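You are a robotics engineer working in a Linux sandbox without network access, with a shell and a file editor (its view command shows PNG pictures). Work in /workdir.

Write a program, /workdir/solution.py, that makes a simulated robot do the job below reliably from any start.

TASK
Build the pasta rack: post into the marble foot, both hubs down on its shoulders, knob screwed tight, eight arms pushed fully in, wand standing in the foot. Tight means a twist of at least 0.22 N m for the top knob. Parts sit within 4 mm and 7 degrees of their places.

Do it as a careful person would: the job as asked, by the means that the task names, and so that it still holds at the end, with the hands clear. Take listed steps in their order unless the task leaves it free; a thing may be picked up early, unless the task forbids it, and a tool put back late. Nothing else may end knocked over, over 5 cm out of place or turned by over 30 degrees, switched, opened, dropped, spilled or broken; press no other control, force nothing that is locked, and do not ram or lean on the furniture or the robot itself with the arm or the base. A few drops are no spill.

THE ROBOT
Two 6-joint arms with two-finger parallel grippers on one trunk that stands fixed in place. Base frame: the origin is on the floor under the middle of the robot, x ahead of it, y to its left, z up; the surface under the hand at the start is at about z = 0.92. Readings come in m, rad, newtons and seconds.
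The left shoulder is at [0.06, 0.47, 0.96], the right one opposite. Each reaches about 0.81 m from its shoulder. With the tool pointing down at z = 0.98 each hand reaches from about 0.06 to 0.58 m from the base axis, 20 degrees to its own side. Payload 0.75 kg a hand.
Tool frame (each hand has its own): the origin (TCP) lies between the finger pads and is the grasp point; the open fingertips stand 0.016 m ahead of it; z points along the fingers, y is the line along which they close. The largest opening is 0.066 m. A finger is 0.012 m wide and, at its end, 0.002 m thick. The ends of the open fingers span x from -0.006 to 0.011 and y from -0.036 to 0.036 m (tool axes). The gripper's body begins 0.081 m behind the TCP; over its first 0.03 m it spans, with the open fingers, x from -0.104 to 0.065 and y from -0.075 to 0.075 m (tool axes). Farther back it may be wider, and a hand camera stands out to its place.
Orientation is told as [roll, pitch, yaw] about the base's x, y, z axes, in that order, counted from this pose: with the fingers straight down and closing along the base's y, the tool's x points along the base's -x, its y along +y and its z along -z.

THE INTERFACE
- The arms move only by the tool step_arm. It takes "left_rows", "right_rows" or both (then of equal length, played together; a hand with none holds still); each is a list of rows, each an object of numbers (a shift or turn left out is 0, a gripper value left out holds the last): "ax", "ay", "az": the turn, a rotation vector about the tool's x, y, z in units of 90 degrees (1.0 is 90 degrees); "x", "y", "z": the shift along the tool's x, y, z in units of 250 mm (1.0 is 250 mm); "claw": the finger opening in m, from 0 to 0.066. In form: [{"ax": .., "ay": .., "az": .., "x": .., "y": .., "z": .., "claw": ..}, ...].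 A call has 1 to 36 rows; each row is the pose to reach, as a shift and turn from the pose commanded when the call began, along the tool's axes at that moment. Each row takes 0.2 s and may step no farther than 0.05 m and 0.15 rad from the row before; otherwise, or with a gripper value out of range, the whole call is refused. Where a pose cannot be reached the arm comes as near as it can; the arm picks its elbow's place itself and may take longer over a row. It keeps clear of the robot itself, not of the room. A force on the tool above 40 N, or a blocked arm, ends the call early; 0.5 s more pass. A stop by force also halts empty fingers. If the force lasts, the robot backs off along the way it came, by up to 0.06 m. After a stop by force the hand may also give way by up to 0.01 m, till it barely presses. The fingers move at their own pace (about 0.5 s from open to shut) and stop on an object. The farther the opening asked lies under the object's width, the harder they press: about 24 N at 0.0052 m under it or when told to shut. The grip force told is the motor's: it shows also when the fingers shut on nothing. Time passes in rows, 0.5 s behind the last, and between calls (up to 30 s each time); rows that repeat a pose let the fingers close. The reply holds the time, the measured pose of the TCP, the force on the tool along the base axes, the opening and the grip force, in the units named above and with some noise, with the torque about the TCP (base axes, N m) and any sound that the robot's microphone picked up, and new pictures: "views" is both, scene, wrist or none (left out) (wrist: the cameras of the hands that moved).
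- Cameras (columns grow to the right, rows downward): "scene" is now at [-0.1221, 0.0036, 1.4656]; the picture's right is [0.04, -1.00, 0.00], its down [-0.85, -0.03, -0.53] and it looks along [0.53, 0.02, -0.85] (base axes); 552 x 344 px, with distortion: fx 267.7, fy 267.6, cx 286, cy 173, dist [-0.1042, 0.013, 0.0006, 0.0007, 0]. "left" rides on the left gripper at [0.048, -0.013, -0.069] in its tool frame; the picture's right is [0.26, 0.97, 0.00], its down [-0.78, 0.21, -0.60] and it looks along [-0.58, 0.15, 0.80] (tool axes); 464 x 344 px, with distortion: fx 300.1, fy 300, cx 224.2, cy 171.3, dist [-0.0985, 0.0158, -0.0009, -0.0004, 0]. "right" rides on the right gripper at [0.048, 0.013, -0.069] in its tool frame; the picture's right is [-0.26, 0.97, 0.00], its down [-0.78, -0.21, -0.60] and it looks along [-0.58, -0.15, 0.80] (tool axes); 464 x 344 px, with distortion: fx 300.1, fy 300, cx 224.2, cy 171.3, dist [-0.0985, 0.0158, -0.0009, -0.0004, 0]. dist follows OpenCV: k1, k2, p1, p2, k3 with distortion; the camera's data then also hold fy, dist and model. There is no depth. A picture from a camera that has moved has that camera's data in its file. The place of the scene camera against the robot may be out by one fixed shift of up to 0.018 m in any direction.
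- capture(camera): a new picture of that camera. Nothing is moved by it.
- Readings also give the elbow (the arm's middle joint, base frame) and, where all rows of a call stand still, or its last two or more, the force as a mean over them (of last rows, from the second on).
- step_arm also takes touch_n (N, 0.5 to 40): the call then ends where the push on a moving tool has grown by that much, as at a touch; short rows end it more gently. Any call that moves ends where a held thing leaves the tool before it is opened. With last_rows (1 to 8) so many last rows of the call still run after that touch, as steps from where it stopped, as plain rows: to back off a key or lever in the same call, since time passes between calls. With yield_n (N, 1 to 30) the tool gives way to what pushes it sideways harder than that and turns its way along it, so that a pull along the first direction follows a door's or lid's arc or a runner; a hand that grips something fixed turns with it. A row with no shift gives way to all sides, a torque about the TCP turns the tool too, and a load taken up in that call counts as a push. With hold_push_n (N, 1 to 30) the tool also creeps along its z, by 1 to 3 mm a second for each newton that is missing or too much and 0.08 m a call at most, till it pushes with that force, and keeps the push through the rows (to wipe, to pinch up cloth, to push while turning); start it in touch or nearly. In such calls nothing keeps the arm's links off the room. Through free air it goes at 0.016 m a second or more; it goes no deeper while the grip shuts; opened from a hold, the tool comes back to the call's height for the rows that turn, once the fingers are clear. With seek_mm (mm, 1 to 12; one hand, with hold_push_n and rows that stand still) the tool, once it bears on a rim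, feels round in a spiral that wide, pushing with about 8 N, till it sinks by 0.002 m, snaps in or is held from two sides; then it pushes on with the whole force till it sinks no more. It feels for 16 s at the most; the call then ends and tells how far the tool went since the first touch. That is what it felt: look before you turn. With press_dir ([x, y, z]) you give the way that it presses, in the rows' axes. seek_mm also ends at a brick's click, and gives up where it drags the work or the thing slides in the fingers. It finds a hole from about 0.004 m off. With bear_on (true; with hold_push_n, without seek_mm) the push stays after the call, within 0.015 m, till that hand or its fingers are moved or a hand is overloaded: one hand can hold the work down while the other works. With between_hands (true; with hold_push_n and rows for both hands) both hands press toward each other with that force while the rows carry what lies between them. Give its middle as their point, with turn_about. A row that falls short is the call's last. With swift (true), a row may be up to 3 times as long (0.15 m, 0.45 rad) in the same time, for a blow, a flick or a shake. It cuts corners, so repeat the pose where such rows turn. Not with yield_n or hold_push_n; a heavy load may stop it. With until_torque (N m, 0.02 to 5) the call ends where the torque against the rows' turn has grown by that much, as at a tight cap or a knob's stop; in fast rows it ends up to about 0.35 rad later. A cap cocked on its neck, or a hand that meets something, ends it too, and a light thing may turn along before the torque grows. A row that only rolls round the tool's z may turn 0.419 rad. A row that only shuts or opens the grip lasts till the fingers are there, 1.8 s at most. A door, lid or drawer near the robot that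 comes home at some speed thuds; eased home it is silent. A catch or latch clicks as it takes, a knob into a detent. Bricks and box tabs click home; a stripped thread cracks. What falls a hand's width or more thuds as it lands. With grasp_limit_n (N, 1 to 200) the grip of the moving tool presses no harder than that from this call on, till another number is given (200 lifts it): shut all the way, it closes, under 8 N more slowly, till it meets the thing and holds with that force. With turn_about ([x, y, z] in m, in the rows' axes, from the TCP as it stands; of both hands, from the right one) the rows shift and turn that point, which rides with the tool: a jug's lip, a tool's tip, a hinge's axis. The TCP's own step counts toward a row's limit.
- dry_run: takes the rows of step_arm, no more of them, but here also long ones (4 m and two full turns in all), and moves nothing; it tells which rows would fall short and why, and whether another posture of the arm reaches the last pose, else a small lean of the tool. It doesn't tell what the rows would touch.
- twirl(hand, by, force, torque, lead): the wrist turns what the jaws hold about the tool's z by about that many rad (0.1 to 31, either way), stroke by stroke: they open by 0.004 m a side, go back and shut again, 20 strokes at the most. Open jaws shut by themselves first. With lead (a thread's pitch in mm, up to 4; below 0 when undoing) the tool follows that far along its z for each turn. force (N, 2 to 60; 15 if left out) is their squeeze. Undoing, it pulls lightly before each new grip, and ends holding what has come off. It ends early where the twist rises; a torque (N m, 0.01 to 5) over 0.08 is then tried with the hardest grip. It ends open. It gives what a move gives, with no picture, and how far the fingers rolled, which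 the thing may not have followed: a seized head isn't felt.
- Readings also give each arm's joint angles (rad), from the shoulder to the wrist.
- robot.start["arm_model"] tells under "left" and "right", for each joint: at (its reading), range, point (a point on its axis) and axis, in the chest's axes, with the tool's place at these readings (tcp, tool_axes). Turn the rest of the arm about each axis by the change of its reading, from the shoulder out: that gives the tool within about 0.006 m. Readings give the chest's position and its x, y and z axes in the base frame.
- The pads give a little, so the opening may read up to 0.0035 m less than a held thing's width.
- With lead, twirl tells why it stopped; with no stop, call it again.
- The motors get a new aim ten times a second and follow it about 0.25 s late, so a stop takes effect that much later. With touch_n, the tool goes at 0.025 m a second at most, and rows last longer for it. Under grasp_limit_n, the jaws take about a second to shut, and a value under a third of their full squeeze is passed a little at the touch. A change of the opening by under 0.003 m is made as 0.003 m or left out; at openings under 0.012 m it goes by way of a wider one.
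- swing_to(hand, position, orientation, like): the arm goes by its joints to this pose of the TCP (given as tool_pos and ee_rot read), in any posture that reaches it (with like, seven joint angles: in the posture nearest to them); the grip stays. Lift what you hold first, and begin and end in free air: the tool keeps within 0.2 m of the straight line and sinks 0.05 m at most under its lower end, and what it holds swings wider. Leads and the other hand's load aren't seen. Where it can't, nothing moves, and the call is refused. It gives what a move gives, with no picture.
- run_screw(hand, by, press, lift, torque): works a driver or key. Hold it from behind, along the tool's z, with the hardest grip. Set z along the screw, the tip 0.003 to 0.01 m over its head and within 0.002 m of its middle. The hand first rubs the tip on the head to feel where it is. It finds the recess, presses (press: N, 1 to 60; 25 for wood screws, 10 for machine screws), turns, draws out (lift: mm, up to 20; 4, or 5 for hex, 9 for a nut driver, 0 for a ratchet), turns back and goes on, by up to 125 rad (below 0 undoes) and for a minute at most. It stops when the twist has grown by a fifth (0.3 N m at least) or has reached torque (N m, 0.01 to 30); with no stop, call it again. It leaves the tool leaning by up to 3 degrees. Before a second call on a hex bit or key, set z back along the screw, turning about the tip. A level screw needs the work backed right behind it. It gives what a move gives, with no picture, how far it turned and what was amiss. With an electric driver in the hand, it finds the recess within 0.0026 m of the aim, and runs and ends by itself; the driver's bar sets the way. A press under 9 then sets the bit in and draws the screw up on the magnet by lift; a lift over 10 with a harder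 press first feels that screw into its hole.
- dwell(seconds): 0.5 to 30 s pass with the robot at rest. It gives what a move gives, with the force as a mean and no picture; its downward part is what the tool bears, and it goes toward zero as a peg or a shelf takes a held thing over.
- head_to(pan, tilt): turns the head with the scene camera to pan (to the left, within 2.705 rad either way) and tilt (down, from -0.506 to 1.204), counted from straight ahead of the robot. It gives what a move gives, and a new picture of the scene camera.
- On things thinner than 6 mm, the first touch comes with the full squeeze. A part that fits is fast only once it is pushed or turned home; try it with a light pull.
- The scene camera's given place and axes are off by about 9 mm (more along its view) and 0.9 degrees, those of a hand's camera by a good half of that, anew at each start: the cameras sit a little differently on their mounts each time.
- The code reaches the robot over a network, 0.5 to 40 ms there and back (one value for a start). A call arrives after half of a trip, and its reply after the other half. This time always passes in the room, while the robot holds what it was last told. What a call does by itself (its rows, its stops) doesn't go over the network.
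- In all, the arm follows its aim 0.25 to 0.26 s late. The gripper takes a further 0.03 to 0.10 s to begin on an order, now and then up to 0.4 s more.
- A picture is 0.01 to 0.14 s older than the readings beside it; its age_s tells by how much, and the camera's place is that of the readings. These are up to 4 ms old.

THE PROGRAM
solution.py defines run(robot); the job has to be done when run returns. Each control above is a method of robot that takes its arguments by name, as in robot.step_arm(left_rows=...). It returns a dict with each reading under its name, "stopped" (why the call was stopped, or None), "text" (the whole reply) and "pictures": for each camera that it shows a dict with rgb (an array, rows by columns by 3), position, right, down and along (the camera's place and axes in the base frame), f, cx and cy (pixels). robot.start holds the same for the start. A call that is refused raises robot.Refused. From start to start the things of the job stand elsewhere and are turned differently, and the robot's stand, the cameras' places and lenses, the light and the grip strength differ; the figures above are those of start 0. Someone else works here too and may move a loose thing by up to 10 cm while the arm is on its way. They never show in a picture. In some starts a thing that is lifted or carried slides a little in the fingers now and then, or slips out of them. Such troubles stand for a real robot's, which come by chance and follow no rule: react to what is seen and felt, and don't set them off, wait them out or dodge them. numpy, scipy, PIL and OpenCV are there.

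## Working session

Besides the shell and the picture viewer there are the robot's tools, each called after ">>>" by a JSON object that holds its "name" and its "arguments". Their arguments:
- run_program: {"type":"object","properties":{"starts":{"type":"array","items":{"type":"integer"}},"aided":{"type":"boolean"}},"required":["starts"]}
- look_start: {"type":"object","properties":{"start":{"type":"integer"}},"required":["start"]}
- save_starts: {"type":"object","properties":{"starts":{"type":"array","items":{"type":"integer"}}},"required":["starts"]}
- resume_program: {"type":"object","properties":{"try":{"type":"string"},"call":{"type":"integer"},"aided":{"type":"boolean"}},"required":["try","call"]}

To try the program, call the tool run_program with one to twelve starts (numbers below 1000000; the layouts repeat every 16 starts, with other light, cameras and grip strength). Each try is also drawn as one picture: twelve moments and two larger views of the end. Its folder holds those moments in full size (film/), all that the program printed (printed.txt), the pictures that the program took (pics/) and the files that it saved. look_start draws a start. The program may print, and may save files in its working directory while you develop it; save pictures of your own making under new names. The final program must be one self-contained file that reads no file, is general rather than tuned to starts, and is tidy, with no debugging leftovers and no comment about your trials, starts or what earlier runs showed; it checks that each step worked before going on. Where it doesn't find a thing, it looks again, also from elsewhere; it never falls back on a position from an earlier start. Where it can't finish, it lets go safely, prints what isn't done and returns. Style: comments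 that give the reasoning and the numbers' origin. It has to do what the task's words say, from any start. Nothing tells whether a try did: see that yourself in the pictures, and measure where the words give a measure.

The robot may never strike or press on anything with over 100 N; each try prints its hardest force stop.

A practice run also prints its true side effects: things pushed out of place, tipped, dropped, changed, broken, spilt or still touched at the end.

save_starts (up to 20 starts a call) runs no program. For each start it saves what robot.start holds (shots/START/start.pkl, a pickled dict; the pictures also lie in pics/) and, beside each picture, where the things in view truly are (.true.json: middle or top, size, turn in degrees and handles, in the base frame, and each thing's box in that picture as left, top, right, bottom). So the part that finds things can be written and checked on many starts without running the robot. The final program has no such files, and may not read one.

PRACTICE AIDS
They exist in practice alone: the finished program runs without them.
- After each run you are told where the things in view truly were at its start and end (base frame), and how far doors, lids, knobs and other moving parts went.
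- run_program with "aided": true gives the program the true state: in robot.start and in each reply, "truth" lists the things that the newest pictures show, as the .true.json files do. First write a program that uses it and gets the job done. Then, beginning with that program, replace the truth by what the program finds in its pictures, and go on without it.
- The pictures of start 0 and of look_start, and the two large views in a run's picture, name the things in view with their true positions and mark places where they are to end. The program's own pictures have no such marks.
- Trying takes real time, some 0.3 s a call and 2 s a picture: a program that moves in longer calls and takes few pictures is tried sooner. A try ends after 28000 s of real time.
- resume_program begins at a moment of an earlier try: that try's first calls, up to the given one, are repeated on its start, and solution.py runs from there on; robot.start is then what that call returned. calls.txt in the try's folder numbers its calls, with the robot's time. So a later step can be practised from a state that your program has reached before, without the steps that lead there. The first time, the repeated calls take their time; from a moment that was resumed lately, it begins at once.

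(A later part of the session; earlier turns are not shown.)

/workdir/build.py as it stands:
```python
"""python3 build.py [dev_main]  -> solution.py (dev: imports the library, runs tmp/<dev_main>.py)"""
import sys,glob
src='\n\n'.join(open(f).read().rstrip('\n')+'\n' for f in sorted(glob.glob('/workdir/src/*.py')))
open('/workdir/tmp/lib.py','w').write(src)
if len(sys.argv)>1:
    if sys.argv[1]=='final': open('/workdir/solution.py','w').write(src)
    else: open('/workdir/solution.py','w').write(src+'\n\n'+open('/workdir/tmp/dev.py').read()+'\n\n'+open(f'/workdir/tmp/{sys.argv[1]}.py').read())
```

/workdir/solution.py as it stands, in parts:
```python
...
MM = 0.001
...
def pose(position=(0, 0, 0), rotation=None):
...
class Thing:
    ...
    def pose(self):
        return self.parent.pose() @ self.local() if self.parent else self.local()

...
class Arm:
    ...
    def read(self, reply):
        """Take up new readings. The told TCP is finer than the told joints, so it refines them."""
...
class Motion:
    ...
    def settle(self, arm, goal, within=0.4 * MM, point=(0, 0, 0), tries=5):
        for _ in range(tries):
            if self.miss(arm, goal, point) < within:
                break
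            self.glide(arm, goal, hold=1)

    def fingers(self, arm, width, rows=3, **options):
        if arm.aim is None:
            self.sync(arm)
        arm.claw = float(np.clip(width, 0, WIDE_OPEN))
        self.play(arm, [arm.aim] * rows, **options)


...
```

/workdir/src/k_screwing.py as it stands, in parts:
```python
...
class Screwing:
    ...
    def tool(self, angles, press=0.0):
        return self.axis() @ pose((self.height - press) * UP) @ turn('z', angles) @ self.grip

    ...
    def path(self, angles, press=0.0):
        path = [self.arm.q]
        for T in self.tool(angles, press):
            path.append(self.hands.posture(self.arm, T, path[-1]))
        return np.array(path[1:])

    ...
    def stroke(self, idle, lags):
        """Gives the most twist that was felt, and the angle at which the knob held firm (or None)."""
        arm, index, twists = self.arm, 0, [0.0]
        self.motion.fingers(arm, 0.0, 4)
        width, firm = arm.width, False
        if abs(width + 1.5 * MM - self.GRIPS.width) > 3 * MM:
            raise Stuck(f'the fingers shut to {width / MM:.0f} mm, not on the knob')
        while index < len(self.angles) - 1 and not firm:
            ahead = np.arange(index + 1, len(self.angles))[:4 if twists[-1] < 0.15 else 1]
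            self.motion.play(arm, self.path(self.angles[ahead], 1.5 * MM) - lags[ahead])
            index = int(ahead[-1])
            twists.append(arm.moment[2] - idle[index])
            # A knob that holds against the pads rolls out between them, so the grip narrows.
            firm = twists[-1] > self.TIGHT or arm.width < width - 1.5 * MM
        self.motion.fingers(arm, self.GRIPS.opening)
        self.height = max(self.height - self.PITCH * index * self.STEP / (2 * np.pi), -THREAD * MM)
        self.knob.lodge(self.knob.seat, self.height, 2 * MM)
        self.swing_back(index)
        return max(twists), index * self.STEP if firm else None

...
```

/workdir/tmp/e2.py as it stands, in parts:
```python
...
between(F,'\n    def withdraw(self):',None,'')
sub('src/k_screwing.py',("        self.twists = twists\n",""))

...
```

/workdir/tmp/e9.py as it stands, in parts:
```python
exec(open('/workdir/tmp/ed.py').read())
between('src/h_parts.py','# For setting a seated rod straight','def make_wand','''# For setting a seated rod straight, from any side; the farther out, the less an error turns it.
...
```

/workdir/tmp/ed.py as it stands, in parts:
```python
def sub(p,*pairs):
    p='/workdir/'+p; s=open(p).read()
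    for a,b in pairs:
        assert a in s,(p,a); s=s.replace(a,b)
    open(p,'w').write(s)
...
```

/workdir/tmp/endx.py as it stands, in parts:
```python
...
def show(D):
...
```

```bash
cd /workdir && cp -r src tmp/src_040 && python3 - <<'E'
exec(open('tmp/ed.py').read())
sub('src/k_screwing.py',
("""        arm, index, twists = self.arm, 0, [0.0]
        self.motion.fingers(arm, 0.0, 4)
        width, firm = arm.width, False
""","""        arm, index, twists, start = self.arm, 0, [0.0], self.tool(self.angles[0])
        # With the elbow stretched the joints may have hunted round their goal and stopped well off it.
        self.motion.settle(arm, start, 2.5 * MM, tries=6)
        self.motion.fingers(arm, 0.0, 4)
        width, firm = arm.width, False
        # The hand bears down a little, and one that has gripped too low stays that low.
        press = 1.5 * MM + max(start[2, 3] - arm.pose()[2, 3], 0)
"""),
("self.path(self.angles[ahead], 1.5 * MM) - lags[ahead]","self.path(self.angles[ahead], press) - lags[ahead]"))
E
sed -n '/def stroke/,/def tighten/p' src/k_screwing.py; python3 build.py final && python3 -c "
import ast;ast.parse(open('solution.py').read());print('ok')" && wc -l solution.py && grep -n -i -E "trace|pickle|open\(|truth|start [0-9]|run [0-9]|debug|TODO" solution.py; python3 -m pyflakes solution.py 2>/dev/null | head
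```

```text
    def stroke(self, idle, lags):
        """Gives the most twist that was felt, and the angle at which the knob held firm (or None)."""
        arm, index, twists, start = self.arm, 0, [0.0], self.tool(self.angles[0])
        # With the elbow stretched the joints may have hunted round their goal and stopped well off it.
        self.motion.settle(arm, start, 2.5 * MM, tries=6)
        self.motion.fingers(arm, 0.0, 4)
        width, firm = arm.width, False
        # The hand bears down a little, and one that has gripped too low stays that low.
        press = 1.5 * MM + max(start[2, 3] - arm.pose()[2, 3], 0)
        if abs(width + 1.5 * MM - self.GRIPS.width) > 3 * MM:
            raise Stuck(f'the fingers shut to {width / MM:.0f} mm, not on the knob')
        while index < len(self.angles) - 1 and not firm:
            ahead = np.arange(index + 1, len(self.angles))[:4 if twists[-1] < 0.15 else 1]
            self.motion.play(arm, self.path(self.angles[ahead], press) - lags[ahead])
            index = int(ahead[-1])
            twists.append(arm.moment[2] - idle[index])
            # A knob that holds against the pads rolls out between them, so the grip narrows.
            firm = twists[-1] > self.TIGHT or arm.width < width - 1.5 * MM
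        self.motion.fingers(arm, self.GRIPS.opening)
        self.height = max(self.height - self.PITCH * index * self.STEP / (2 * np.pi), -THREAD * MM)
        self.knob.lodge(self.knob.seat, self.height, 2 * MM)
        self.swing_back(index)
        return max(twists), index * self.STEP if firm else None

    def tighten(self):
ok
2496 solution.py
1100:        return np.sqrt(np.trace(rows @ self.belief.cov @ rows.T))
1119:        return np.sqrt(np.trace(rows @ cov @ rows.T - learnt))
2212:    def todo(self):
2230:            step, part = len(self.todo()), None
2239:                part, seat = self.todo()[0]
2278:        hands.headroom = 0.042 if len(self.todo()) > 1 else 0.0
2489:        for part, _ in self.todo():
```

```bash
cd /workdir && python3 build.py && cmp solution.py tmp/lib.py && echo "solution.py is the final build" && cp solution.py tmp/solution_041.py && ls runs | tail -5 && cat tmp/endx.py && cat tmp/end32.py | head -30
```

```text
solution.py is the final build
039_start118
039_start119
039_start120
039_start98
040_start111
import numpy as np
def show(D):
  for s,(p,py,d,dy,rods,f,fy,w) in D.items():
    out=[]
    for x,y,z,yaw in rods:
        c,h,z0=(p,py,1162) if z<1200 else (d,dy,1227)
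        v=np.array([x-c[0],y-c[1]]); a=np.degrees(np.arctan2(v[1],v[0])); e=(a-h+45)%90-45
        r=np.hypot(*v); ey=(yaw-h+45)%90-45
        out.append(f'{r:.1f}/{r*np.radians(e):+.1f}/{ey:+d}/{z-z0}')
    ww=''
    if w:
        v=np.array(w[:2])-f; t=np.radians(fy); ww=f'wand {v[0]*np.cos(t)+v[1]*np.sin(t):.1f},{-v[0]*np.sin(t)+v[1]*np.cos(t):.1f}'
    print(s,' '.join(out),ww)
exec(open('tmp/endx.py').read())
show({
98:((429,-32),83,(429,-32),-143,[(495,19,1224,37),(440,50,1159,82),(379,35,1223,-53),(480,-97,1224,128),(347,-22,1158,-7),(419,-114,1159,83),(362,-81,1223,37)],(430,-31),-97,(372,-77)),
99:((399,-12),-176,(399,-13),139,[(452,50,1223,50),(481,-7,1159,-177),(392,70,1159,-85),(461,-67,1224,-41),(337,42,1224,139),(405,-95,1159,94),(316,-19,1159,-176),(344,-75,1224,-132)],(398,-13),94,(446,43)),
100:((379,2),6,(379,3),-38,[(429,69,1223,-127),(370,85,1159,-83),(446,-46,1224,-37),(314,53,1224,143),(387,-80,1159,96),(297,-9,1159,-172),(329,-64,1223,-126)],(379,2),97,(424,60)),
101:((404,7),-155,(403,7),70,[(432,85,1224,-110),(479,40,1159,23),(481,-22,1224,-21),(368,82,1159,116),(438,-68,1158,115),(326,37,1223,-22),(374,-70,1224,69),(329,-28,1159,-155)],(403,7),-155,(335,33)),
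102:((420,1),-94,(420,1),-49,[(483,54,1224,-140),(425,84,1159,86),(502,-5,1159,176),(366,63,1223,130),(475,-62,1223,-48),(337,6,1158,-4),(413,-82,1159,-94),(357,-53,1223,41)],(420,0),86,(475,48)),
103:((365,-8),101,(366,-8),56,[(413,61,1224,56),(447,8,1159,11),(348,73,1159,-77),(435,-55,1224,-34),(299,40,1224,-36),(381,-89,1158,-79),(284,-25,1158,-168),(320,-77,1224,57)],(366,-8),102,(406,54)),
104:((403,11),-70,(403,11),-25,[(438,86,1224,-115),(481,39,1159,-160),(375,89,1159,109),(478,-23,1223,-24),(328,46,1224,-25),(430,-67,1159,109),(325,-17,1158,20),(368,-64,1223,65)],(403,11),-69,(373,-56)),
105:((414,-2),-157,(415,-2),-24,[(449,73,1224,66),(491,30,1159,22),(382,74,1159,113),(490,-37,1223,-25),(339,31,1224,-23),(448,-78,1159,114),(338,-33,1158,-158),(379,-77,1223,65)],(415,-2),-157,(347,26)),
107:((417,18),-107,(417,18),-152,[(491,55,1223,26),(442,98,1159,73),(378,92,1223,-62),(457,-54,1224,119),(338,42,1160,-17),(395,-61,1159,74),(344,-20,1225,27)],(417,18),-107,(354,-19)),
108:((462,-24),83,(462,-24),-52,[(528,27,1223,-142),(473,59,1159,-98),(544,-33,1159,-6),(412,42,1223,127),(514,-89,1223,-51),(380,-13,1158,-6),(453,-106,1159,84),(397,-75,1225,38)],(463,-23),82,(521,21)),
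109:((419,-61),-127,(419,-61),-83,[(470,5,1159,52),(501,-52,1224,-174),(409,21,1224,-83),(485,-111,1159,143),(354,-10,1158,-39),(430,-143,1223,98),(337,-70,1225,6),(368,-126,1159,-128)],(419,-61),51,(493,-53)),
})
```

>>> {"name": "run_program", "arguments": {"starts": [121,122,123,124,125,126,127,128,129,130,131,132]}}

```text
start 121: the program ran to its end; ended at 3253 s after 1725 calls; force stops 0; side effects: none; picture: runs/041_start121/film.png
truly, at the start (base frame, m): marble foot middle [0.415, -0.002, 0.937], turned -157.0 degrees; rack post middle [0.296, 0.293, 0.933], turned 94.0 degrees; pale hub middle [0.471, 0.302, 0.935], turned 33.0 degrees; dark hub middle [0.39, 0.179, 0.935], turned 103.0 degrees; rack arm middle [0.363, -0.167, 0.941], turned -3.0 degrees; rack arm middle [0.361, -0.2, 0.941], turned -3.0 degrees; rack arm middle [0.359, -0.233, 0.941], turned -3.0 degrees; rack arm middle [0.358, -0.265, 0.941], turned -3.0 degrees; rack arm middle [0.356, -0.298, 0.941], turned -3.0 degrees; rack arm middle [0.354, -0.331, 0.941], turned -3.0 degrees; rack arm middle [0.352, -0.364, 0.941], turned -3.0 degrees; rack arm middle [0.351, -0.397, 0.941], turned -3.0 degrees; red wand middle [0.341, -0.43, 0.941], turned -93.0 degrees; top knob middle [0.4, 0.41, 0.939], turned 114.0 degrees; notched rest middle [0.356, -0.3, 0.93], turned -93.0 degrees; water jug middle [0.62, -0.32, 1.0], turned -90.0 degrees
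truly, at the end (base frame, m): marble foot middle [0.415, -0.002, 0.937], turned -157.0 degrees; rack post middle [0.415, -0.002, 1.091], turned 112.0 degrees; pale hub middle [0.415, -0.002, 1.162], turned -158.0 degrees; dark hub middle [0.415, -0.002, 1.227], turned -113.0 degrees; rack arm middle [0.339, -0.034, 1.159], turned 23.0 degrees; rack arm middle [0.447, 0.074, 1.224], turned 67.0 degrees; rack arm middle [0.492, 0.029, 1.158], turned -158.0 degrees; rack arm middle [0.491, -0.035, 1.225], turned -24.0 degrees; rack arm middle [0.385, 0.075, 1.159], turned 111.0 degrees; rack arm middle [0.446, -0.079, 1.159], turned -68.0 degrees; rack arm middle [0.339, 0.031, 1.223], turned -24.0 degrees; rack arm middle [0.381, -0.078, 1.224], turned 66.0 degrees; red wand middle [0.346, 0.028, 1.009], turned -104.0 degrees; top knob middle [0.415, -0.002, 1.261], turned -66.0 degrees; notched rest middle [0.356, -0.299, 0.93], turned -93.0 degrees; tumbler middle [0.58, -0.46, 0.968], turned 176.0 degrees
truly, parts that move: kitchen scale tare button slides from 0 (shut) to 2 (open) mm: -0 at the start, -0 to -0 on the way, -0 at the end; peninsula top drawer slides from 0 (shut) to 395 (open) mm: 0 at the start, 0 to 0 on the way, 0 at the end; nutcracker lever turns from -4 (shut) to 100 (open) degrees: 100 at the start, 100 to 100 on the way, 100 at the end
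Setback: the knob is not where it was.
The knob held against 0.30 N m.
Setback: the rod 1 does not show in its seat.
Setback: the rod 1 is not where it was.
Setback: the rod 1 is not where it was.
Setback: the rod 2 is not where it was.

start 122: the program ran to its end; ended at 3283 s after 1830 calls; force stops 0; side effects: none; picture: runs/041_start122/film.png
truly, at the start (base frame, m): marble foot middle [0.434, -0.026, 0.937], turned 2.0 degrees; rack post middle [0.312, 0.305, 0.933], turned 96.0 degrees; pale hub middle [0.44, 0.281, 0.935], turned 150.0 degrees; dark hub middle [0.422, 0.17, 0.935], turned 117.0 degrees; rack arm middle [0.44, -0.198, 0.941], turned -13.0 degrees; rack arm middle [0.432, -0.23, 0.941], turned -13.0 degrees; rack arm middle [0.425, -0.262, 0.941], turned -13.0 degrees; rack arm middle [0.417, -0.294, 0.941], turned -13.0 degrees; rack arm middle [0.409, -0.326, 0.941], turned -13.0 degrees; rack arm middle [0.402, -0.358, 0.941], turned -13.0 degrees; rack arm middle [0.394, -0.39, 0.941], turned -13.0 degrees; rack arm middle [0.387, -0.423, 0.941], turned -13.0 degrees; red wand middle [0.372, -0.453, 0.941], turned -103.0 degrees; top knob middle [0.496, 0.421, 0.939], turned 4.0 degrees; notched rest middle [0.409, -0.327, 0.93], turned -103.0 degrees; water jug middle [0.62, -0.32, 1.0], turned -90.0 degrees
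truly, at the end (base frame, m): marble foot middle [0.434, -0.026, 0.937], turned 2.0 degrees; rack post middle [0.434, -0.026, 1.091], turned 93.0 degrees; pale hub middle [0.434, -0.026, 1.162], turned 93.0 degrees; dark hub middle [0.434, -0.026, 1.227], turned -42.0 degrees; rack arm middle [0.488, 0.036, 1.223], turned -131.0 degrees; rack arm middle [0.516, -0.022, 1.159], turned 3.0 degrees; rack arm middle [0.431, 0.057, 1.159], turned 92.0 degrees; rack arm middle [0.496, -0.081, 1.224], turned -42.0 degrees; rack arm middle [0.372, 0.029, 1.223], turned -41.0 degrees; rack arm middle [0.438, -0.109, 1.159], turned 93.0 degrees; rack arm middle [0.351, -0.031, 1.159], turned -177.0 degrees; rack arm middle [0.379, -0.088, 1.224], turned -131.0 degrees; red wand middle [0.488, -0.076, 1.008], turned -86.0 degrees; top knob middle [0.434, -0.026, 1.261], turned -120.0 degrees; notched rest middle [0.41, -0.325, 0.93], turned -103.0 degrees; tumbler middle [0.58, -0.46, 0.968], turned 176.0 degrees
truly, parts that move: kitchen scale tare button slides from 0 (shut) to 2 (open) mm: -0 at the start, -0 to -0 on the way, -0 at the end; peninsula top drawer slides from 0 (shut) to 395 (open) mm: 0 at the start, 0 to 0 on the way, 0 at the end
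Setback: the post is not where it was.
The knob held against 0.39 N m.
Setback: the right arm was stopped: out of reach.

start 123: the program ran to its end; ended at 3135 s after 1755 calls; force stops 0; side effects: none; picture: runs/041_start123/film.png
truly, at the start (base frame, m): marble foot middle [0.417, 0.018, 0.937], turned -106.0 degrees; rack post middle [0.284, 0.304, 0.933], turned 90.0 degrees; pale hub middle [0.451, 0.511, 0.935], turned -52.0 degrees; dark hub middle [0.456, 0.208, 0.935], turned 13.0 degrees; rack arm middle [0.375, -0.126, 0.941], turned 7.0 degrees; rack arm middle [0.379, -0.159, 0.941], turned 7.0 degrees; rack arm middle [0.383, -0.191, 0.941], turned 7.0 degrees; rack arm middle [0.388, -0.224, 0.941], turned 7.0 degrees; rack arm middle [0.392, -0.257, 0.941], turned 7.0 degrees; rack arm middle [0.396, -0.289, 0.941], turned 7.0 degrees; rack arm middle [0.4, -0.322, 0.941], turned 7.0 degrees; rack arm middle [0.404, -0.355, 0.941], turned 7.0 degrees; red wand middle [0.401, -0.389, 0.941], turned -83.0 degrees; top knob middle [0.368, 0.299, 0.939], turned 79.0 degrees; notched rest middle [0.392, -0.258, 0.93], turned -83.0 degrees; water jug middle [0.62, -0.32, 1.0], turned -90.0 degrees
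truly, at the end (base frame, m): marble foot middle [0.417, 0.018, 0.937], turned -106.0 degrees; rack post middle [0.417, 0.018, 1.091], turned 163.0 degrees; pale hub middle [0.417, 0.018, 1.162], turned 72.0 degrees; dark hub middle [0.417, 0.018, 1.227], turned -151.0 degrees; rack arm middle [0.49, 0.057, 1.224], turned 29.0 degrees; rack arm middle [0.443, 0.096, 1.159], turned -108.0 degrees; rack arm middle [0.496, -0.008, 1.159], turned -19.0 degrees; rack arm middle [0.379, 0.091, 1.224], turned 118.0 degrees; rack arm middle [0.458, -0.054, 1.224], turned -61.0 degrees; rack arm middle [0.338, 0.042, 1.159], turned -17.0 degrees; rack arm middle [0.392, -0.061, 1.159], turned 72.0 degrees; rack arm middle [0.344, -0.022, 1.224], turned 29.0 degrees; red wand middle [0.353, -0.017, 1.008], turned -105.0 degrees; top knob middle [0.417, 0.018, 1.261], turned -9.0 degrees; notched rest middle [0.392, -0.257, 0.93], turned -83.0 degrees; tumbler middle [0.58, -0.46, 0.968], turned 176.0 degrees
truly, parts that move: kitchen scale tare button slides from 0 (shut) to 2 (open) mm: -0 at the start, -0 to -0 on the way, -0 at the end; soda maker gas button slides from 0 (shut) to 7 (open) mm: -0 at the start, -0 to -0 on the way, -0 at the end; peninsula top drawer slides from 0 (shut) to 395 (open) mm: 0 at the start, 0 to 0 on the way, 0 at the end
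The knob held against 0.39 N m.
Setback: the right arm was stopped: out of reach.
Setback: the rod 4 has come out a little.
Setback: the rod 4 has come out a little.

start 124: the program ran to its end; ended at 3180 s after 1678 calls; force stops 0; side effects: none; picture: runs/041_start124/film.png
truly, at the start (base frame, m): marble foot middle [0.463, -0.024, 0.937], turned 82.0 degrees; rack post middle [0.364, 0.266, 0.933], turned 83.0 degrees; pale hub middle [0.527, 0.441, 0.935], turned 54.0 degrees; dark hub middle [0.458, 0.307, 0.935], turned 95.0 degrees; rack arm middle [0.421, -0.219, 0.941], turned 2.0 degrees; rack arm middle [0.422, -0.252, 0.941], turned 2.0 degrees; rack arm middle [0.424, -0.285, 0.941], turned 2.0 degrees; rack arm middle [0.425, -0.318, 0.941], turned 2.0 degrees; rack arm middle [0.426, -0.351, 0.941], turned 2.0 degrees; rack arm middle [0.428, -0.384, 0.941], turned 2.0 degrees; rack arm middle [0.429, -0.417, 0.941], turned 2.0 degrees; rack arm middle [0.431, -0.45, 0.941], turned 2.0 degrees; red wand middle [0.424, -0.483, 0.941], turned -88.0 degrees; top knob middle [0.45, 0.133, 0.939], turned 82.0 degrees; notched rest middle [0.426, -0.352, 0.93], turned -88.0 degrees; water jug middle [0.67, -0.37, 1.0], turned -90.0 degrees
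truly, at the end (base frame, m): marble foot middle [0.463, -0.024, 0.937], turned 82.0 degrees; rack post middle [0.463, -0.023, 1.091], turned 83.0 degrees; pale hub middle [0.463, -0.023, 1.162], turned 83.0 degrees; dark hub middle [0.462, -0.024, 1.227], turned -52.0 degrees; rack arm middle [0.527, 0.028, 1.224], turned -141.0 degrees; rack arm middle [0.472, 0.059, 1.159], turned 83.0 degrees; rack arm middle [0.411, 0.042, 1.223], turned -52.0 degrees; rack arm middle [0.513, -0.089, 1.223], turned -53.0 degrees; rack arm middle [0.38, -0.015, 1.158], turned -6.0 degrees; rack arm middle [0.452, -0.105, 1.159], turned 82.0 degrees; rack arm middle [0.397, -0.075, 1.224], turned 38.0 degrees; red wand middle [0.521, 0.021, 1.008], turned 18.0 degrees; top knob middle [0.463, -0.023, 1.261], turned 120.0 degrees; notched rest middle [0.426, -0.35, 0.93], turned -88.0 degrees; tumbler middle [0.63, -0.51, 0.968], turned 176.0 degrees
truly, parts that move: kitchen scale tare button slides from 0 (shut) to 2 (open) mm: -0 at the start, -0 to -0 on the way, -0 at the end; peninsula top drawer slides from 0 (shut) to 395 (open) mm: 0 at the start, 0 to 0 on the way, 0 at the end
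The knob held against 0.59 N m.
Setback: no free way for the right arm.
Setback: no free way for the right arm.
Setback: no free way for the right arm.

start 125: the program ran to its end; ended at 2480 s after 1355 calls; force stops 0; side effects: none; picture: runs/041_start125/film.png
truly, at the start (base frame, m): marble foot middle [0.374, -0.008, 0.937], turned 50.0 degrees; rack post middle [0.31, 0.296, 0.933], turned 91.0 degrees; pale hub middle [0.472, 0.341, 0.935], turned -56.0 degrees; dark hub middle [0.472, 0.198, 0.935], turned 172.0 degrees; rack arm middle [0.337, -0.189, 0.941], turned 2.0 degrees; rack arm middle [0.338, -0.222, 0.941], turned 2.0 degrees; rack arm middle [0.339, -0.254, 0.941], turned 2.0 degrees; rack arm middle [0.34, -0.287, 0.941], turned 2.0 degrees; rack arm middle [0.341, -0.32, 0.941], turned 2.0 degrees; rack arm middle [0.342, -0.353, 0.941], turned 2.0 degrees; rack arm middle [0.343, -0.386, 0.941], turned 2.0 degrees; rack arm middle [0.345, -0.419, 0.941], turned 2.0 degrees; red wand middle [0.338, -0.453, 0.941], turned -88.0 degrees; top knob middle [0.619, 0.459, 0.939], turned -32.0 degrees; notched rest middle [0.341, -0.322, 0.93], turned -88.0 degrees; water jug middle [0.62, -0.32, 1.0], turned -90.0 degrees
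truly, at the end (base frame, m): marble foot middle [0.374, -0.008, 0.937], turned 50.0 degrees; rack post middle [0.374, -0.008, 1.091], turned 139.0 degrees; pale hub middle [0.374, -0.008, 1.162], turned -131.0 degrees; dark hub middle [0.374, -0.008, 1.227], turned -86.0 degrees; rack arm middle [0.428, 0.055, 1.159], turned 49.0 degrees; rack arm middle [0.368, 0.075, 1.224], turned -85.0 degrees; rack arm middle [0.436, -0.062, 1.159], turned -41.0 degrees; rack arm middle [0.312, 0.047, 1.159], turned 138.0 degrees; rack arm middle [0.38, -0.09, 1.225], turned 95.0 degrees; rack arm middle [0.292, -0.014, 1.224], turned 4.0 degrees; rack arm middle [0.319, -0.07, 1.159], turned -131.0 degrees; red wand middle [0.447, -0.001, 1.008], turned -35.0 degrees; top knob middle [0.374, -0.008, 1.261], turned -160.0 degrees; notched rest middle [0.341, -0.321, 0.93], turned -88.0 degrees; tumbler middle [0.58, -0.46, 0.968], turned 176.0 degrees; cup middle [0.584, -0.59, 0.957], turned 180.0 degrees
truly, parts that move: kitchen scale tare button slides from 0 (shut) to 2 (open) mm: -0 at the start, -0 to -0 on the way, -0 at the end; nutcracker lever turns from -4 (shut) to 100 (open) degrees: 100 at the start, 100 to 100 on the way, 100 at the end; peninsula top drawer slides from 0 (shut) to 395 (open) mm: 0 at the start, 0 to 0 on the way, 0 at the end
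The knob held against 0.35 N m.
Setback: the rod 1 has moved.
Setback: the rod 8 has turned in the fingers.

start 126: the program ran to its end; ended at 2553 s after 1382 calls; force stops 0; side effects: none; picture: runs/041_start126/film.png
truly, at the start (base frame, m): marble foot middle [0.409, -0.043, 0.937], turned -93.0 degrees; rack post middle [0.361, 0.233, 0.933], turned 98.0 degrees; pale hub middle [0.471, 0.086, 0.935], turned 93.0 degrees; dark hub middle [0.496, 0.426, 0.935], turned -22.0 degrees; rack arm middle [0.397, -0.217, 0.941], turned -6.0 degrees; rack arm middle [0.394, -0.25, 0.941], turned -6.0 degrees; rack arm middle [0.39, -0.283, 0.941], turned -6.0 degrees; rack arm middle [0.387, -0.316, 0.941], turned -6.0 degrees; rack arm middle [0.384, -0.349, 0.941], turned -6.0 degrees; rack arm middle [0.381, -0.382, 0.941], turned -6.0 degrees; rack arm middle [0.378, -0.414, 0.941], turned -6.0 degrees; rack arm middle [0.375, -0.447, 0.941], turned -6.0 degrees; red wand middle [0.364, -0.479, 0.941], turned -96.0 degrees; top knob middle [0.548, 0.174, 0.939], turned -87.0 degrees; notched rest middle [0.384, -0.35, 0.93], turned -96.0 degrees; water jug middle [0.67, -0.37, 1.0], turned -90.0 degrees
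truly, at the end (base frame, m): marble foot middle [0.409, -0.043, 0.937], turned -93.0 degrees; rack post middle [0.409, -0.043, 1.091], turned 87.0 degrees; pale hub middle [0.409, -0.042, 1.162], turned 87.0 degrees; dark hub middle [0.409, -0.043, 1.227], turned 41.0 degrees; rack arm middle [0.472, 0.011, 1.223], turned -139.0 degrees; rack arm middle [0.412, 0.04, 1.159], turned 88.0 degrees; rack arm middle [0.492, -0.047, 1.159], turned -3.0 degrees; rack arm middle [0.355, 0.02, 1.223], turned 130.0 degrees; rack arm middle [0.465, -0.105, 1.223], turned -48.0 degrees; rack arm middle [0.327, -0.038, 1.159], turned -3.0 degrees; rack arm middle [0.405, -0.125, 1.159], turned -93.0 degrees; rack arm middle [0.346, -0.097, 1.224], turned 40.0 degrees; red wand middle [0.354, -0.091, 1.008], turned -63.0 degrees; top knob middle [0.409, -0.043, 1.261], turned -146.0 degrees; notched rest middle [0.384, -0.349, 0.93], turned -96.0 degrees; tumbler middle [0.63, -0.51, 0.968], turned 176.0 degrees
truly, parts that move: kitchen scale tare button slides from 0 (shut) to 2 (open) mm: -0 at the start, -0 to -0 on the way, -0 at the end; peninsula top drawer slides from 0 (shut) to 395 (open) mm: 0 at the start, 0 to 0 on the way, 0 at the end
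Setback: the dark hub is not where it was.
The knob held against 0.35 N m.

start 127: the program ran to its end; ended at 2583 s after 1386 calls; force stops 0; side effects: none; picture: runs/041_start127/film.png
truly, at the start (base frame, m): marble foot middle [0.406, -0.002, 0.937], turned -101.0 degrees; rack post middle [0.34, 0.273, 0.933], turned 92.0 degrees; pale hub middle [0.488, 0.448, 0.935], turned -124.0 degrees; dark hub middle [0.419, 0.209, 0.935], turned 146.0 degrees; rack arm middle [0.436, -0.193, 0.941], turned -5.0 degrees; rack arm middle [0.433, -0.226, 0.941], turned -5.0 degrees; rack arm middle [0.431, -0.259, 0.941], turned -5.0 degrees; rack arm middle [0.428, -0.292, 0.941], turned -5.0 degrees; rack arm middle [0.425, -0.325, 0.941], turned -5.0 degrees; rack arm middle [0.422, -0.358, 0.941], turned -5.0 degrees; rack arm middle [0.419, -0.391, 0.941], turned -5.0 degrees; rack arm middle [0.417, -0.424, 0.941], turned -5.0 degrees; red wand middle [0.406, -0.456, 0.941], turned -95.0 degrees; top knob middle [0.284, 0.3, 0.939], turned 5.0 degrees; notched rest middle [0.425, -0.326, 0.93], turned -95.0 degrees; water jug middle [0.62, -0.32, 1.0], turned -90.0 degrees
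truly, at the end (base frame, m): marble foot middle [0.371, 0.078, 0.937], turned -101.0 degrees; rack post middle [0.371, 0.078, 1.091], turned 169.0 degrees; pale hub middle [0.372, 0.078, 1.162], turned -11.0 degrees; dark hub middle [0.371, 0.078, 1.227], turned 34.0 degrees; rack arm middle [0.44, 0.125, 1.224], turned -145.0 degrees; rack arm middle [0.388, 0.159, 1.159], turned -101.0 degrees; rack arm middle [0.326, 0.147, 1.224], turned 124.0 degrees; rack arm middle [0.418, 0.009, 1.223], turned 124.0 degrees; rack arm middle [0.291, 0.095, 1.159], turned -12.0 degrees; rack arm middle [0.356, -0.003, 1.159], turned 79.0 degrees; rack arm middle [0.303, 0.032, 1.223], turned 34.0 degrees; red wand middle [0.31, 0.037, 1.008], turned -49.0 degrees; top knob middle [0.371, 0.078, 1.261], turned -53.0 degrees; notched rest middle [0.425, -0.324, 0.93], turned -95.0 degrees; tumbler middle [0.58, -0.46, 0.968], turned 176.0 degrees; teapot lid middle [0.156, -0.83, 1.049], turned 180.0 degrees
truly, parts that move: kitchen scale tare button slides from 0 (shut) to 2 (open) mm: -0 at the start, -0 to -0 on the way, -0 at the end; peninsula top drawer slides from 0 (shut) to 395 (open) mm: 0 at the start, 0 to 0 on the way, 0 at the end
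Setback: the foot is not where it was.
The knob held against 0.43 N m.

start 128: the program ran to its end; ended at 2776 s after 1453 calls; force stops 0; side effects: none; picture: runs/041_start128/film.png
truly, at the start (base frame, m): marble foot middle [0.381, 0.0, 0.937], turned 16.0 degrees; rack post middle [0.311, 0.324, 0.933], turned 93.0 degrees; pale hub middle [0.433, 0.272, 0.935], turned 66.0 degrees; dark hub middle [0.415, 0.155, 0.935], turned -67.0 degrees; rack arm middle [0.354, -0.142, 0.941], turned 12.0 degrees; rack arm middle [0.36, -0.175, 0.941], turned 12.0 degrees; rack arm middle [0.367, -0.207, 0.941], turned 12.0 degrees; rack arm middle [0.373, -0.239, 0.941], turned 12.0 degrees; rack arm middle [0.38, -0.272, 0.941], turned 12.0 degrees; rack arm middle [0.387, -0.304, 0.941], turned 12.0 degrees; rack arm middle [0.393, -0.336, 0.941], turned 12.0 degrees; rack arm middle [0.4, -0.369, 0.941], turned 12.0 degrees; red wand middle [0.399, -0.402, 0.941], turned -78.0 degrees; top knob middle [0.378, 0.397, 0.939], turned 126.0 degrees; notched rest middle [0.38, -0.273, 0.93], turned -78.0 degrees; water jug middle [0.62, -0.32, 1.0], turned -90.0 degrees
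truly, at the end (base frame, m): marble foot middle [0.381, 0.0, 0.937], turned 16.0 degrees; rack post middle [0.381, 0.0, 1.091], turned 107.0 degrees; pale hub middle [0.382, 0.0, 1.162], turned -74.0 degrees; dark hub middle [0.381, 0.0, 1.227], turned -118.0 degrees; rack arm middle [0.42, 0.073, 1.224], turned -117.0 degrees; rack arm middle [0.461, 0.024, 1.159], turned -163.0 degrees; rack arm middle [0.36, 0.08, 1.159], turned 105.0 degrees; rack arm middle [0.454, -0.041, 1.224], turned -30.0 degrees; rack arm middle [0.309, 0.04, 1.223], turned -29.0 degrees; rack arm middle [0.405, -0.08, 1.158], turned 106.0 degrees; rack arm middle [0.302, -0.023, 1.159], turned -164.0 degrees; rack arm middle [0.342, -0.073, 1.224], turned 62.0 degrees; red wand middle [0.446, -0.036, 1.008], turned -18.0 degrees; top knob middle [0.381, 0.0, 1.261], turned 156.0 degrees; notched rest middle [0.379, -0.27, 0.93], turned -79.0 degrees; tumbler middle [0.58, -0.46, 0.968], turned 176.0 degrees
truly, parts that move: kitchen scale tare button slides from 0 (shut) to 2 (open) mm: -0 at the start, -0 to -0 on the way, -0 at the end; peninsula top drawer slides from 0 (shut) to 395 (open) mm: 0 at the start, 0 to 0 on the way, 0 at the end
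The knob held against 0.47 N m.

start 129: the program ran to its end; ended at 3217 s after 1627 calls; force stops 0; side effects: none; picture: runs/041_start129/film.png
truly, at the start (base frame, m): marble foot middle [0.426, -0.01, 0.937], turned 66.0 degrees; rack post middle [0.329, 0.286, 0.933], turned 88.0 degrees; pale hub middle [0.415, 0.229, 0.935], turned 22.0 degrees; dark hub middle [0.429, 0.347, 0.935], turned 53.0 degrees; rack arm middle [0.386, -0.184, 0.941], turned -2.0 degrees; rack arm middle [0.385, -0.217, 0.941], turned -2.0 degrees; rack arm middle [0.383, -0.25, 0.941], turned -2.0 degrees; rack arm middle [0.382, -0.283, 0.941], turned -2.0 degrees; rack arm middle [0.381, -0.316, 0.941], turned -2.0 degrees; rack arm middle [0.38, -0.349, 0.941], turned -2.0 degrees; rack arm middle [0.378, -0.382, 0.941], turned -2.0 degrees; rack arm middle [0.377, -0.415, 0.941], turned -2.0 degrees; red wand middle [0.368, -0.447, 0.941], turned -92.0 degrees; top knob middle [0.487, 0.132, 0.939], turned -75.0 degrees; notched rest middle [0.381, -0.317, 0.93], turned -92.0 degrees; water jug middle [0.62, -0.32, 1.0], turned -90.0 degrees
truly, at the end (base frame, m): marble foot middle [0.426, -0.01, 0.937], turned 66.0 degrees; rack post middle [0.426, -0.009, 1.091], turned 156.0 degrees; pale hub middle [0.426, -0.01, 1.162], turned -114.0 degrees; dark hub middle [0.425, -0.009, 1.227], turned -160.0 degrees; rack arm middle [0.46, 0.066, 1.159], turned 66.0 degrees; rack arm middle [0.503, 0.018, 1.224], turned -160.0 degrees; rack arm middle [0.397, 0.069, 1.223], turned -70.0 degrees; rack arm middle [0.502, -0.043, 1.159], turned -24.0 degrees; rack arm middle [0.35, 0.025, 1.159], turned -24.0 degrees; rack arm middle [0.453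, -0.088, 1.223], turned 109.0 degrees; rack arm middle [0.348, -0.037, 1.223], turned -160.0 degrees; rack arm middle [0.392, -0.085, 1.159], turned -114.0 degrees; red wand middle [0.494, 0.017, 1.008], turned -16.0 degrees; top knob middle [0.426, -0.009, 1.261], turned -80.0 degrees; notched rest middle [0.381, -0.315, 0.93], turned -92.0 degrees; tumbler middle [0.58, -0.46, 0.968], turned 176.0 degrees
truly, parts that move: kitchen scale tare button slides from 0 (shut) to 2 (open) mm: -0 at the start, -0 to -0 on the way, -0 at the end; peninsula top drawer slides from 0 (shut) to 395 (open) mm: 0 at the start, 0 to 0 on the way, 0 at the end
The knob held against 0.51 N m.
Setback: the rod 6 has turned in the fingers.
Setback: the rod 8 is not where it was.
Setback: the rod 8 is not where it was.
Setback: the rod 8 is not where it was.
Setback: the rod 8 is not where it was.

start 130: the program ran to its end; ended at 2879 s after 1636 calls; force stops 0; side effects: none; picture: runs/041_start130/film.png
truly, at the start (base frame, m): marble foot middle [0.43, -0.031, 0.937], turned -97.0 degrees; rack post middle [0.34, 0.305, 0.933], turned 91.0 degrees; pale hub middle [0.534, 0.288, 0.935], turned 118.0 degrees; dark hub middle [0.453, 0.123, 0.935], turned -26.0 degrees; rack arm middle [0.44, -0.158, 0.941], turned 5.0 degrees; rack arm middle [0.443, -0.191, 0.941], turned 5.0 degrees; rack arm middle [0.445, -0.224, 0.941], turned 5.0 degrees; rack arm middle [0.448, -0.257, 0.941], turned 5.0 degrees; rack arm middle [0.451, -0.29, 0.941], turned 5.0 degrees; rack arm middle [0.453, -0.323, 0.941], turned 5.0 degrees; rack arm middle [0.456, -0.356, 0.941], turned 5.0 degrees; rack arm middle [0.459, -0.388, 0.941], turned 5.0 degrees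; red wand middle [0.454, -0.422, 0.941], turned -85.0 degrees; top knob middle [0.4, 0.45, 0.939], turned -165.0 degrees; notched rest middle [0.451, -0.291, 0.93], turned -85.0 degrees; tumbler middle [0.63, -0.46, 0.968], turned 176.0 degrees
truly, at the end (base frame, m): marble foot middle [0.43, -0.031, 0.937], turned -97.0 degrees; rack post middle [0.43, -0.031, 1.091], turned 83.0 degrees; pale hub middle [0.43, -0.031, 1.162], turned 173.0 degrees; dark hub middle [0.43, -0.031, 1.227], turned -52.0 degrees; rack arm middle [0.495, 0.019, 1.224], turned -143.0 degrees; rack arm middle [0.438, 0.051, 1.159], turned -96.0 degrees; rack arm middle [0.379, 0.034, 1.224], turned 128.0 degrees; rack arm middle [0.482, -0.096, 1.224], turned -51.0 degrees; rack arm middle [0.347, -0.02, 1.158], turned -8.0 degrees; rack arm middle [0.421, -0.114, 1.159], turned 84.0 degrees; rack arm middle [0.364, -0.082, 1.224], turned 37.0 degrees; red wand middle [0.371, -0.076, 1.008], turned 73.0 degrees; top knob middle [0.43, -0.031, 1.261], turned 45.0 degrees; teapot lid middle [0.206, -0.83, 1.049], turned 180.0 degrees; notched rest middle [0.451, -0.288, 0.93], turned -86.0 degrees; teapot middle [0.21, -0.83, 0.979], turned 180.0 degrees
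truly, parts that move: kitchen scale tare button slides from 0 (shut) to 2 (open) mm: -0 at the start, -0 to -0 on the way, -0 at the end; peninsula top drawer slides from 0 (shut) to 395 (open) mm: 0 at the start, 0 to 0 on the way, 0 at the end
The knob held against 0.39 N m.
Setback: the rod 7 has come out a little.

start 131: the program ran to its end; ended at 2326 s after 1276 calls; force stops 0; side effects: none; picture: runs/041_start131/film.png
truly, at the start (base frame, m): marble foot middle [0.398, -0.012, 0.937], turned 94.0 degrees; rack post middle [0.297, 0.311, 0.933], turned 93.0 degrees; pale hub middle [0.384, 0.219, 0.935], turned -87.0 degrees; dark hub middle [0.488, 0.145, 0.935], turned -85.0 degrees; rack arm middle [0.327, -0.145, 0.941], turned 14.0 degrees; rack arm middle [0.335, -0.177, 0.941], turned 14.0 degrees; rack arm middle [0.343, -0.209, 0.941], turned 14.0 degrees; rack arm middle [0.351, -0.241, 0.941], turned 14.0 degrees; rack arm middle [0.359, -0.273, 0.941], turned 14.0 degrees; rack arm middle [0.366, -0.305, 0.941], turned 14.0 degrees; rack arm middle [0.374, -0.337, 0.941], turned 14.0 degrees; rack arm middle [0.382, -0.369, 0.941], turned 14.0 degrees; red wand middle [0.383, -0.403, 0.941], turned -76.0 degrees; top knob middle [0.407, 0.318, 0.939], turned -77.0 degrees; notched rest middle [0.359, -0.274, 0.93], turned -76.0 degrees; orange half middle [0.6, -0.11, 0.951], turned -168.0 degrees
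truly, at the end (base frame, m): marble foot middle [0.398, -0.012, 0.937], turned 94.0 degrees; rack post middle [0.398, -0.012, 1.091], turned 95.0 degrees; pale hub middle [0.398, -0.012, 1.162], turned -174.0 degrees; dark hub middle [0.399, -0.012, 1.227], turned 140.0 degrees; rack arm middle [0.453, 0.05, 1.223], turned -131.0 degrees; rack arm middle [0.391, 0.07, 1.159], turned -86.0 degrees; rack arm middle [0.463, -0.065, 1.224], turned -39.0 degrees; rack arm middle [0.335, 0.042, 1.223], turned 139.0 degrees; rack arm middle [0.408, -0.094, 1.159], turned 96.0 degrees; rack arm middle [0.316, -0.022, 1.159], turned -174.0 degrees; rack arm middle [0.347, -0.077, 1.224], turned 51.0 degrees; red wand middle [0.446, 0.043, 1.008], turned -54.0 degrees; top knob middle [0.398, -0.012, 1.261], turned 174.0 degrees; notched rest middle [0.359, -0.273, 0.93], turned -76.0 degrees; teapot lid middle [0.156, -0.83, 1.049], turned -180.0 degrees; tumbler middle [0.58, -0.46, 0.968], turned 176.0 degrees
truly, parts that move: kitchen scale tare button slides from 0 (shut) to 2 (open) mm: -0 at the start, -0 to -0 on the way, -0 at the end; peninsula top drawer slides from 0 (shut) to 395 (open) mm: 0 at the start, 0 to 0 on the way, 0 at the end
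The knob held against 0.55 N m.

start 132: the program ran to its end; ended at 2257 s after 1234 calls; force stops 0; side effects: none; picture: runs/041_start132/film.png
truly, at the start (base frame, m): marble foot middle [0.379, 0.002, 0.937], turned 97.0 degrees; rack post middle [0.319, 0.319, 0.933], turned 85.0 degrees; pale hub middle [0.486, 0.302, 0.935], turned 163.0 degrees; dark hub middle [0.482, 0.173, 0.935], turned -100.0 degrees; rack arm middle [0.38, -0.155, 0.941], turned 7.0 degrees; rack arm middle [0.384, -0.187, 0.941], turned 7.0 degrees; rack arm middle [0.388, -0.22, 0.941], turned 7.0 degrees; rack arm middle [0.392, -0.253, 0.941], turned 7.0 degrees; rack arm middle [0.396, -0.286, 0.941], turned 7.0 degrees; rack arm middle [0.4, -0.318, 0.941], turned 7.0 degrees; rack arm middle [0.405, -0.351, 0.941], turned 7.0 degrees; rack arm middle [0.409, -0.384, 0.941], turned 7.0 degrees; red wand middle [0.406, -0.418, 0.941], turned -83.0 degrees; top knob middle [0.43, 0.398, 0.939], turned -128.0 degrees; notched rest middle [0.396, -0.287, 0.93], turned -83.0 degrees; water jug middle [0.62, -0.32, 1.0], turned -90.0 degrees
truly, at the end (base frame, m): marble foot middle [0.379, 0.002, 0.937], turned 97.0 degrees; rack post middle [0.38, 0.002, 1.091], turned 97.0 degrees; pale hub middle [0.38, 0.003, 1.162], turned 7.0 degrees; dark hub middle [0.379, 0.002, 1.227], turned -38.0 degrees; rack arm middle [0.431, 0.067, 1.225], turned 51.0 degrees; rack arm middle [0.462, 0.012, 1.158], turned 6.0 degrees; rack arm middle [0.369, 0.085, 1.159], turned -82.0 degrees; rack arm middle [0.445, -0.049, 1.224], turned -38.0 degrees; rack arm middle [0.315, 0.054, 1.223], turned 142.0 degrees; rack arm middle [0.39, -0.08, 1.159],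 turned 97.0 degrees; rack arm middle [0.298, -0.008, 1.159], turned -173.0 degrees; rack arm middle [0.328, -0.063, 1.224], turned -129.0 degrees; red wand middle [0.425, 0.061, 1.008], turned -11.0 degrees; top knob middle [0.38, 0.002, 1.261], turned 91.0 degrees; notched rest middle [0.396, -0.285, 0.93], turned -83.0 degrees; tumbler middle [0.58, -0.46, 0.968], turned 176.0 degrees
truly, parts that move: kitchen scale tare button slides from 0 (shut) to 2 (open) mm: -0 at the start, -0 to -0 on the way, -0 at the end; peninsula top drawer slides from 0 (shut) to 395 (open) mm: 0 at the start, 0 to 0 on the way, 0 at the end
The knob held against 0.58 N m.
```

```bash
cd /workdir && cat > tmp/end41.py <<'E'
exec(open('tmp/endx.py').read())
D={
121:((415,-2),-158,(415,-2),-113,[(339,-34,1159,23),(447,74,1224,67),(492,29,1158,-158),(491,-35,1225,-24),(385,75,1159,111),(446,-79,1159,-68),(339,31,1223,-24),(381,-78,1224,66)],(415,-2),-157,(346,28)),
122:((434,-26),93,(434,-26),-42,[(488,36,1223,-131),(516,-22,1159,3),(431,57,1159,92),(496,-81,1224,-42),(372,29,1223,-41),(438,-109,1159,93),(351,-31,1159,-177),(379,-88,1224,-131)],(434,-26),2,(488,-76)),
123:((417,18),72,(417,18),-151,[(490,57,1224,29),(443,96,1159,-108),(496,-8,1159,-19),(379,91,1224,118),(458,-54,1224,-61),(338,42,1159,-17),(392,-61,1159,72),(344,-22,1224,29)],(417,18),-106,(353,-17)),
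124:((463,-23),83,(462,-24),-52,[(527,28,1224,-141),(472,59,1159,83),(411,42,1223,-52),(513,-89,1223,-53),(380,-15,1158,-6),(452,-105,1159,82),(397,-75,1224,38)],(463,-24),82,(521,21)),
125:((374,-8),-131,(374,-8),-86,[(428,55,1159,49),(368,75,1224,-85),(436,-62,1159,-41),(312,47,1159,138),(380,-90,1225,95),(292,-14,1224,4),(319,-70,1159,-131)],(374,-8),50,(447,-1)),
126:((409,-42),87,(409,-43),41,[(472,11,1223,-139),(412,40,1159,88),(492,-47,1159,-3),(355,20,1223,130),(465,-105,1223,-48),(327,-38,1159,-3),(405,-125,1159,-93),(346,-97,1224,40)],(409,-43),-93,(354,-91)),
127:((372,78),-11,(371,78),34,[(440,125,1224,-145),(388,159,1159,-101),(326,147,1224,124),(418,9,1223,124),(291,95,1159,-12),(356,-3,1159,79),(303,32,1223,34)],(371,78),-101,(310,37)),
128:((382,0),-74,(381,0),-118,[(420,73,1224,-117),(461,24,1159,-163),(360,80,1159,105),(454,-41,1224,-30),(309,40,1223,-29),(405,-80,1158,106),(302,-23,1159,-164),(342,-73,1224,62)],(381,0),16,(446,-36)),
129:((426,-10),-114,(425,-9),-160,[(460,66,1159,66),(503,18,1224,-160),(397,69,1223,-70),(502,-43,1159,-24),(350,25,1159,-24),(453,-88,1223,109),(348,-37,1223,-160),(392,-85,1159,-114)],(426,-10),66,(494,17)),
130:((430,-31),173,(430,-31),-52,[(495,19,1224,-143),(438,51,1159,-96),(379,34,1224,128),(482,-96,1224,-51),(347,-20,1158,-8),(421,-114,1159,84),(364,-82,1224,37)],(430,-31),-97,(371,-76)),
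131:((398,-12),-174,(399,-12),140,[(453,50,1223,-131),(391,70,1159,-86),(463,-65,1224,-39),(335,42,1223,139),(408,-94,1159,96),(316,-22,1159,-174),(347,-77,1224,51)],(398,-12),94,(446,43)),
132:((380,3),7,(379,2),-38,[(431,67,1225,51),(462,12,1158,6),(369,85,1159,-82),(445,-49,1224,-38),(315,54,1223,142),(390,-80,1159,97),(298,-8,1159,-173),(328,-63,1224,-129)],(379,2),97,(425,61)),
}
print('per rod: radius mm / sideways mm / yaw error deg / height against its hub mm')
show(D)
E
python3 tmp/end41.py; cat tmp/lastpics.py; for s in 124 125 127 130 131; do ls runs/041_start$s | tr '\n' ' '; echo; done
```

```text
per rod: radius mm / sideways mm / yaw error deg / height against its hub mm
121 82.5/+1.2/+1/-3 82.5/+0.2/+0/-3 83.0/-0.1/+0/-4 82.9/-0.7/-1/-2 82.6/-1.0/-1/-3 83.0/-0.1/+0/-3 82.9/-0.7/-1/-4 83.3/-1.6/-1/-3 wand 51.8,-54.6
122 82.2/+1.4/+1/-4 82.1/-0.3/+0/-3 83.1/-1.3/-1/-3 82.9/+0.6/+0/-3 82.9/+0.6/+1/-4 83.1/-0.3/+0/-3 83.2/+0.6/+0/-3 82.9/+0.6/+1/-3 wand 52.2,-51.9
123 82.8/-1.3/+0/-3 82.2/-0.6/+0/-3 83.2/-0.3/-1/-3 82.3/-2.2/-1/-3 82.9/+1.0/+0/-3 82.6/+1.6/+1/-3 82.9/+0.6/+0/-3 83.2/-0.4/+0/-3 wand 51.3,-51.9
124 83.2/+1.0/+1/-3 82.5/+1.1/+0/-3 83.4/-0.4/+0/-4 82.6/+0.2/-1/-4 83.4/+2.2/+1/-4 82.7/-0.9/-1/-3 82.6/+0.2/+0/-3 wand 52.6,-51.2
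125 83.0/+0.6/+0/-3 83.2/+0.2/+1/-3 82.2/-0.1/+0/-3 82.9/-0.8/-1/-3 82.2/+0.3/+1/-2 82.2/+0.3/+0/-3 82.9/-0.8/+0/-3 wand 52.3,-51.4
126 83.0/-0.6/+0/-4 82.1/+1.3/+1/-3 83.2/-0.6/+0/-3 83.0/-0.6/-1/-4 83.5/+1.6/+1/-4 82.1/+0.3/+0/-3 83.1/+0.3/+0/-3 83.0/-0.6/-1/-3 wand 50.8,-52.4
127 83.5/+0.4/+1/-3 82.6/-0.3/+0/-3 82.4/-1.3/+0/-3 83.5/+0.4/+0/-4 82.8/-1.2/-1/-3 82.6/-0.3/+0/-3 82.1/+0.1/+0/-4 wand 51.9,-52.1
128 82.8/-0.2/+1/-3 82.6/+1.3/+1/-3 83.0/-0.9/-1/-3 83.7/-1.9/-2/-3 82.4/-1.5/-1/-4 83.2/+0.1/+0/-4 83.2/+0.1/+0/-3 82.8/-0.2/+0/-3 wand 52.6,-52.5
129 83.3/-0.1/+0/-3 82.5/-1.3/+0/-3 82.9/-0.4/+0/-4 82.9/+0.8/+0/-3 83.7/-1.1/+0/-3 83.8/-0.7/-1/-4 81.9/-0.0/+0/-4 82.3/-0.6/+0/-3 wand 52.3,-51.1
130 82.0/-0.6/-1/-3 82.4/+2.1/+1/-3 82.6/+0.2/+0/-3 83.2/+1.0/+1/-3 83.7/-0.8/-1/-4 83.5/+1.2/+1/-3 83.4/-0.4/-1/-3 wand 51.9,-53.1
131 82.2/-1.5/-1/-4 82.3/-1.6/-2/-3 83.1/+0.5/+1/-3 83.7/-0.2/-1/-4 82.6/+1.4/+0/-3 82.6/+1.4/+0/-3 83.2/+1.9/+1/-3 wand 51.5,-51.7
132 83.2/-1.0/-1/-2 82.5/-1.1/-1/-4 82.7/+0.9/+1/-3 83.4/+0.4/+0/-3 82.5/-1.6/+0/-4 83.6/-0.2/+0/-3 82.7/+0.9/+0/-3 82.6/-0.2/-1/-3 wand 53.0,-52.8
import sys,glob,os,json,cv2,numpy as np
run=sys.argv[1]; n=int(sys.argv[2]); out=sys.argv[3]
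fs=[f for f in glob.glob(f'runs/{run}/pics/*.png') if 'scene' not in f]
fs.sort(key=lambda f:int(os.path.basename(f).split('_')[0]))
fs=fs[-n:]
tiles=[]
for f in fs:
    im=cv2.imread(f); im=cv2.resize(im,(348,258),interpolation=cv2.INTER_AREA)
    cv2.putText(im,os.path.basename(f)[:-4],(3,14),cv2.FONT_HERSHEY_SIMPLEX,0.5,(0,255,255),1)
    tiles.append(im)
while len(tiles)%4: tiles.append(np.zeros_like(tiles[0]))
cv2.imwrite(out,np.vstack([np.hstack(tiles[i:i+4]) for i in range(0,len(tiles),4)]))
print(fs[0],fs[-1])
calls.txt film film.png pics printed.txt solution.py 
calls.txt film film.png pics printed.txt solution.py 
calls.txt film film.png pics printed.txt solution.py 
calls.txt film film.png pics printed.txt solution.py 
calls.txt film film.png pics printed.txt solution.py 
```

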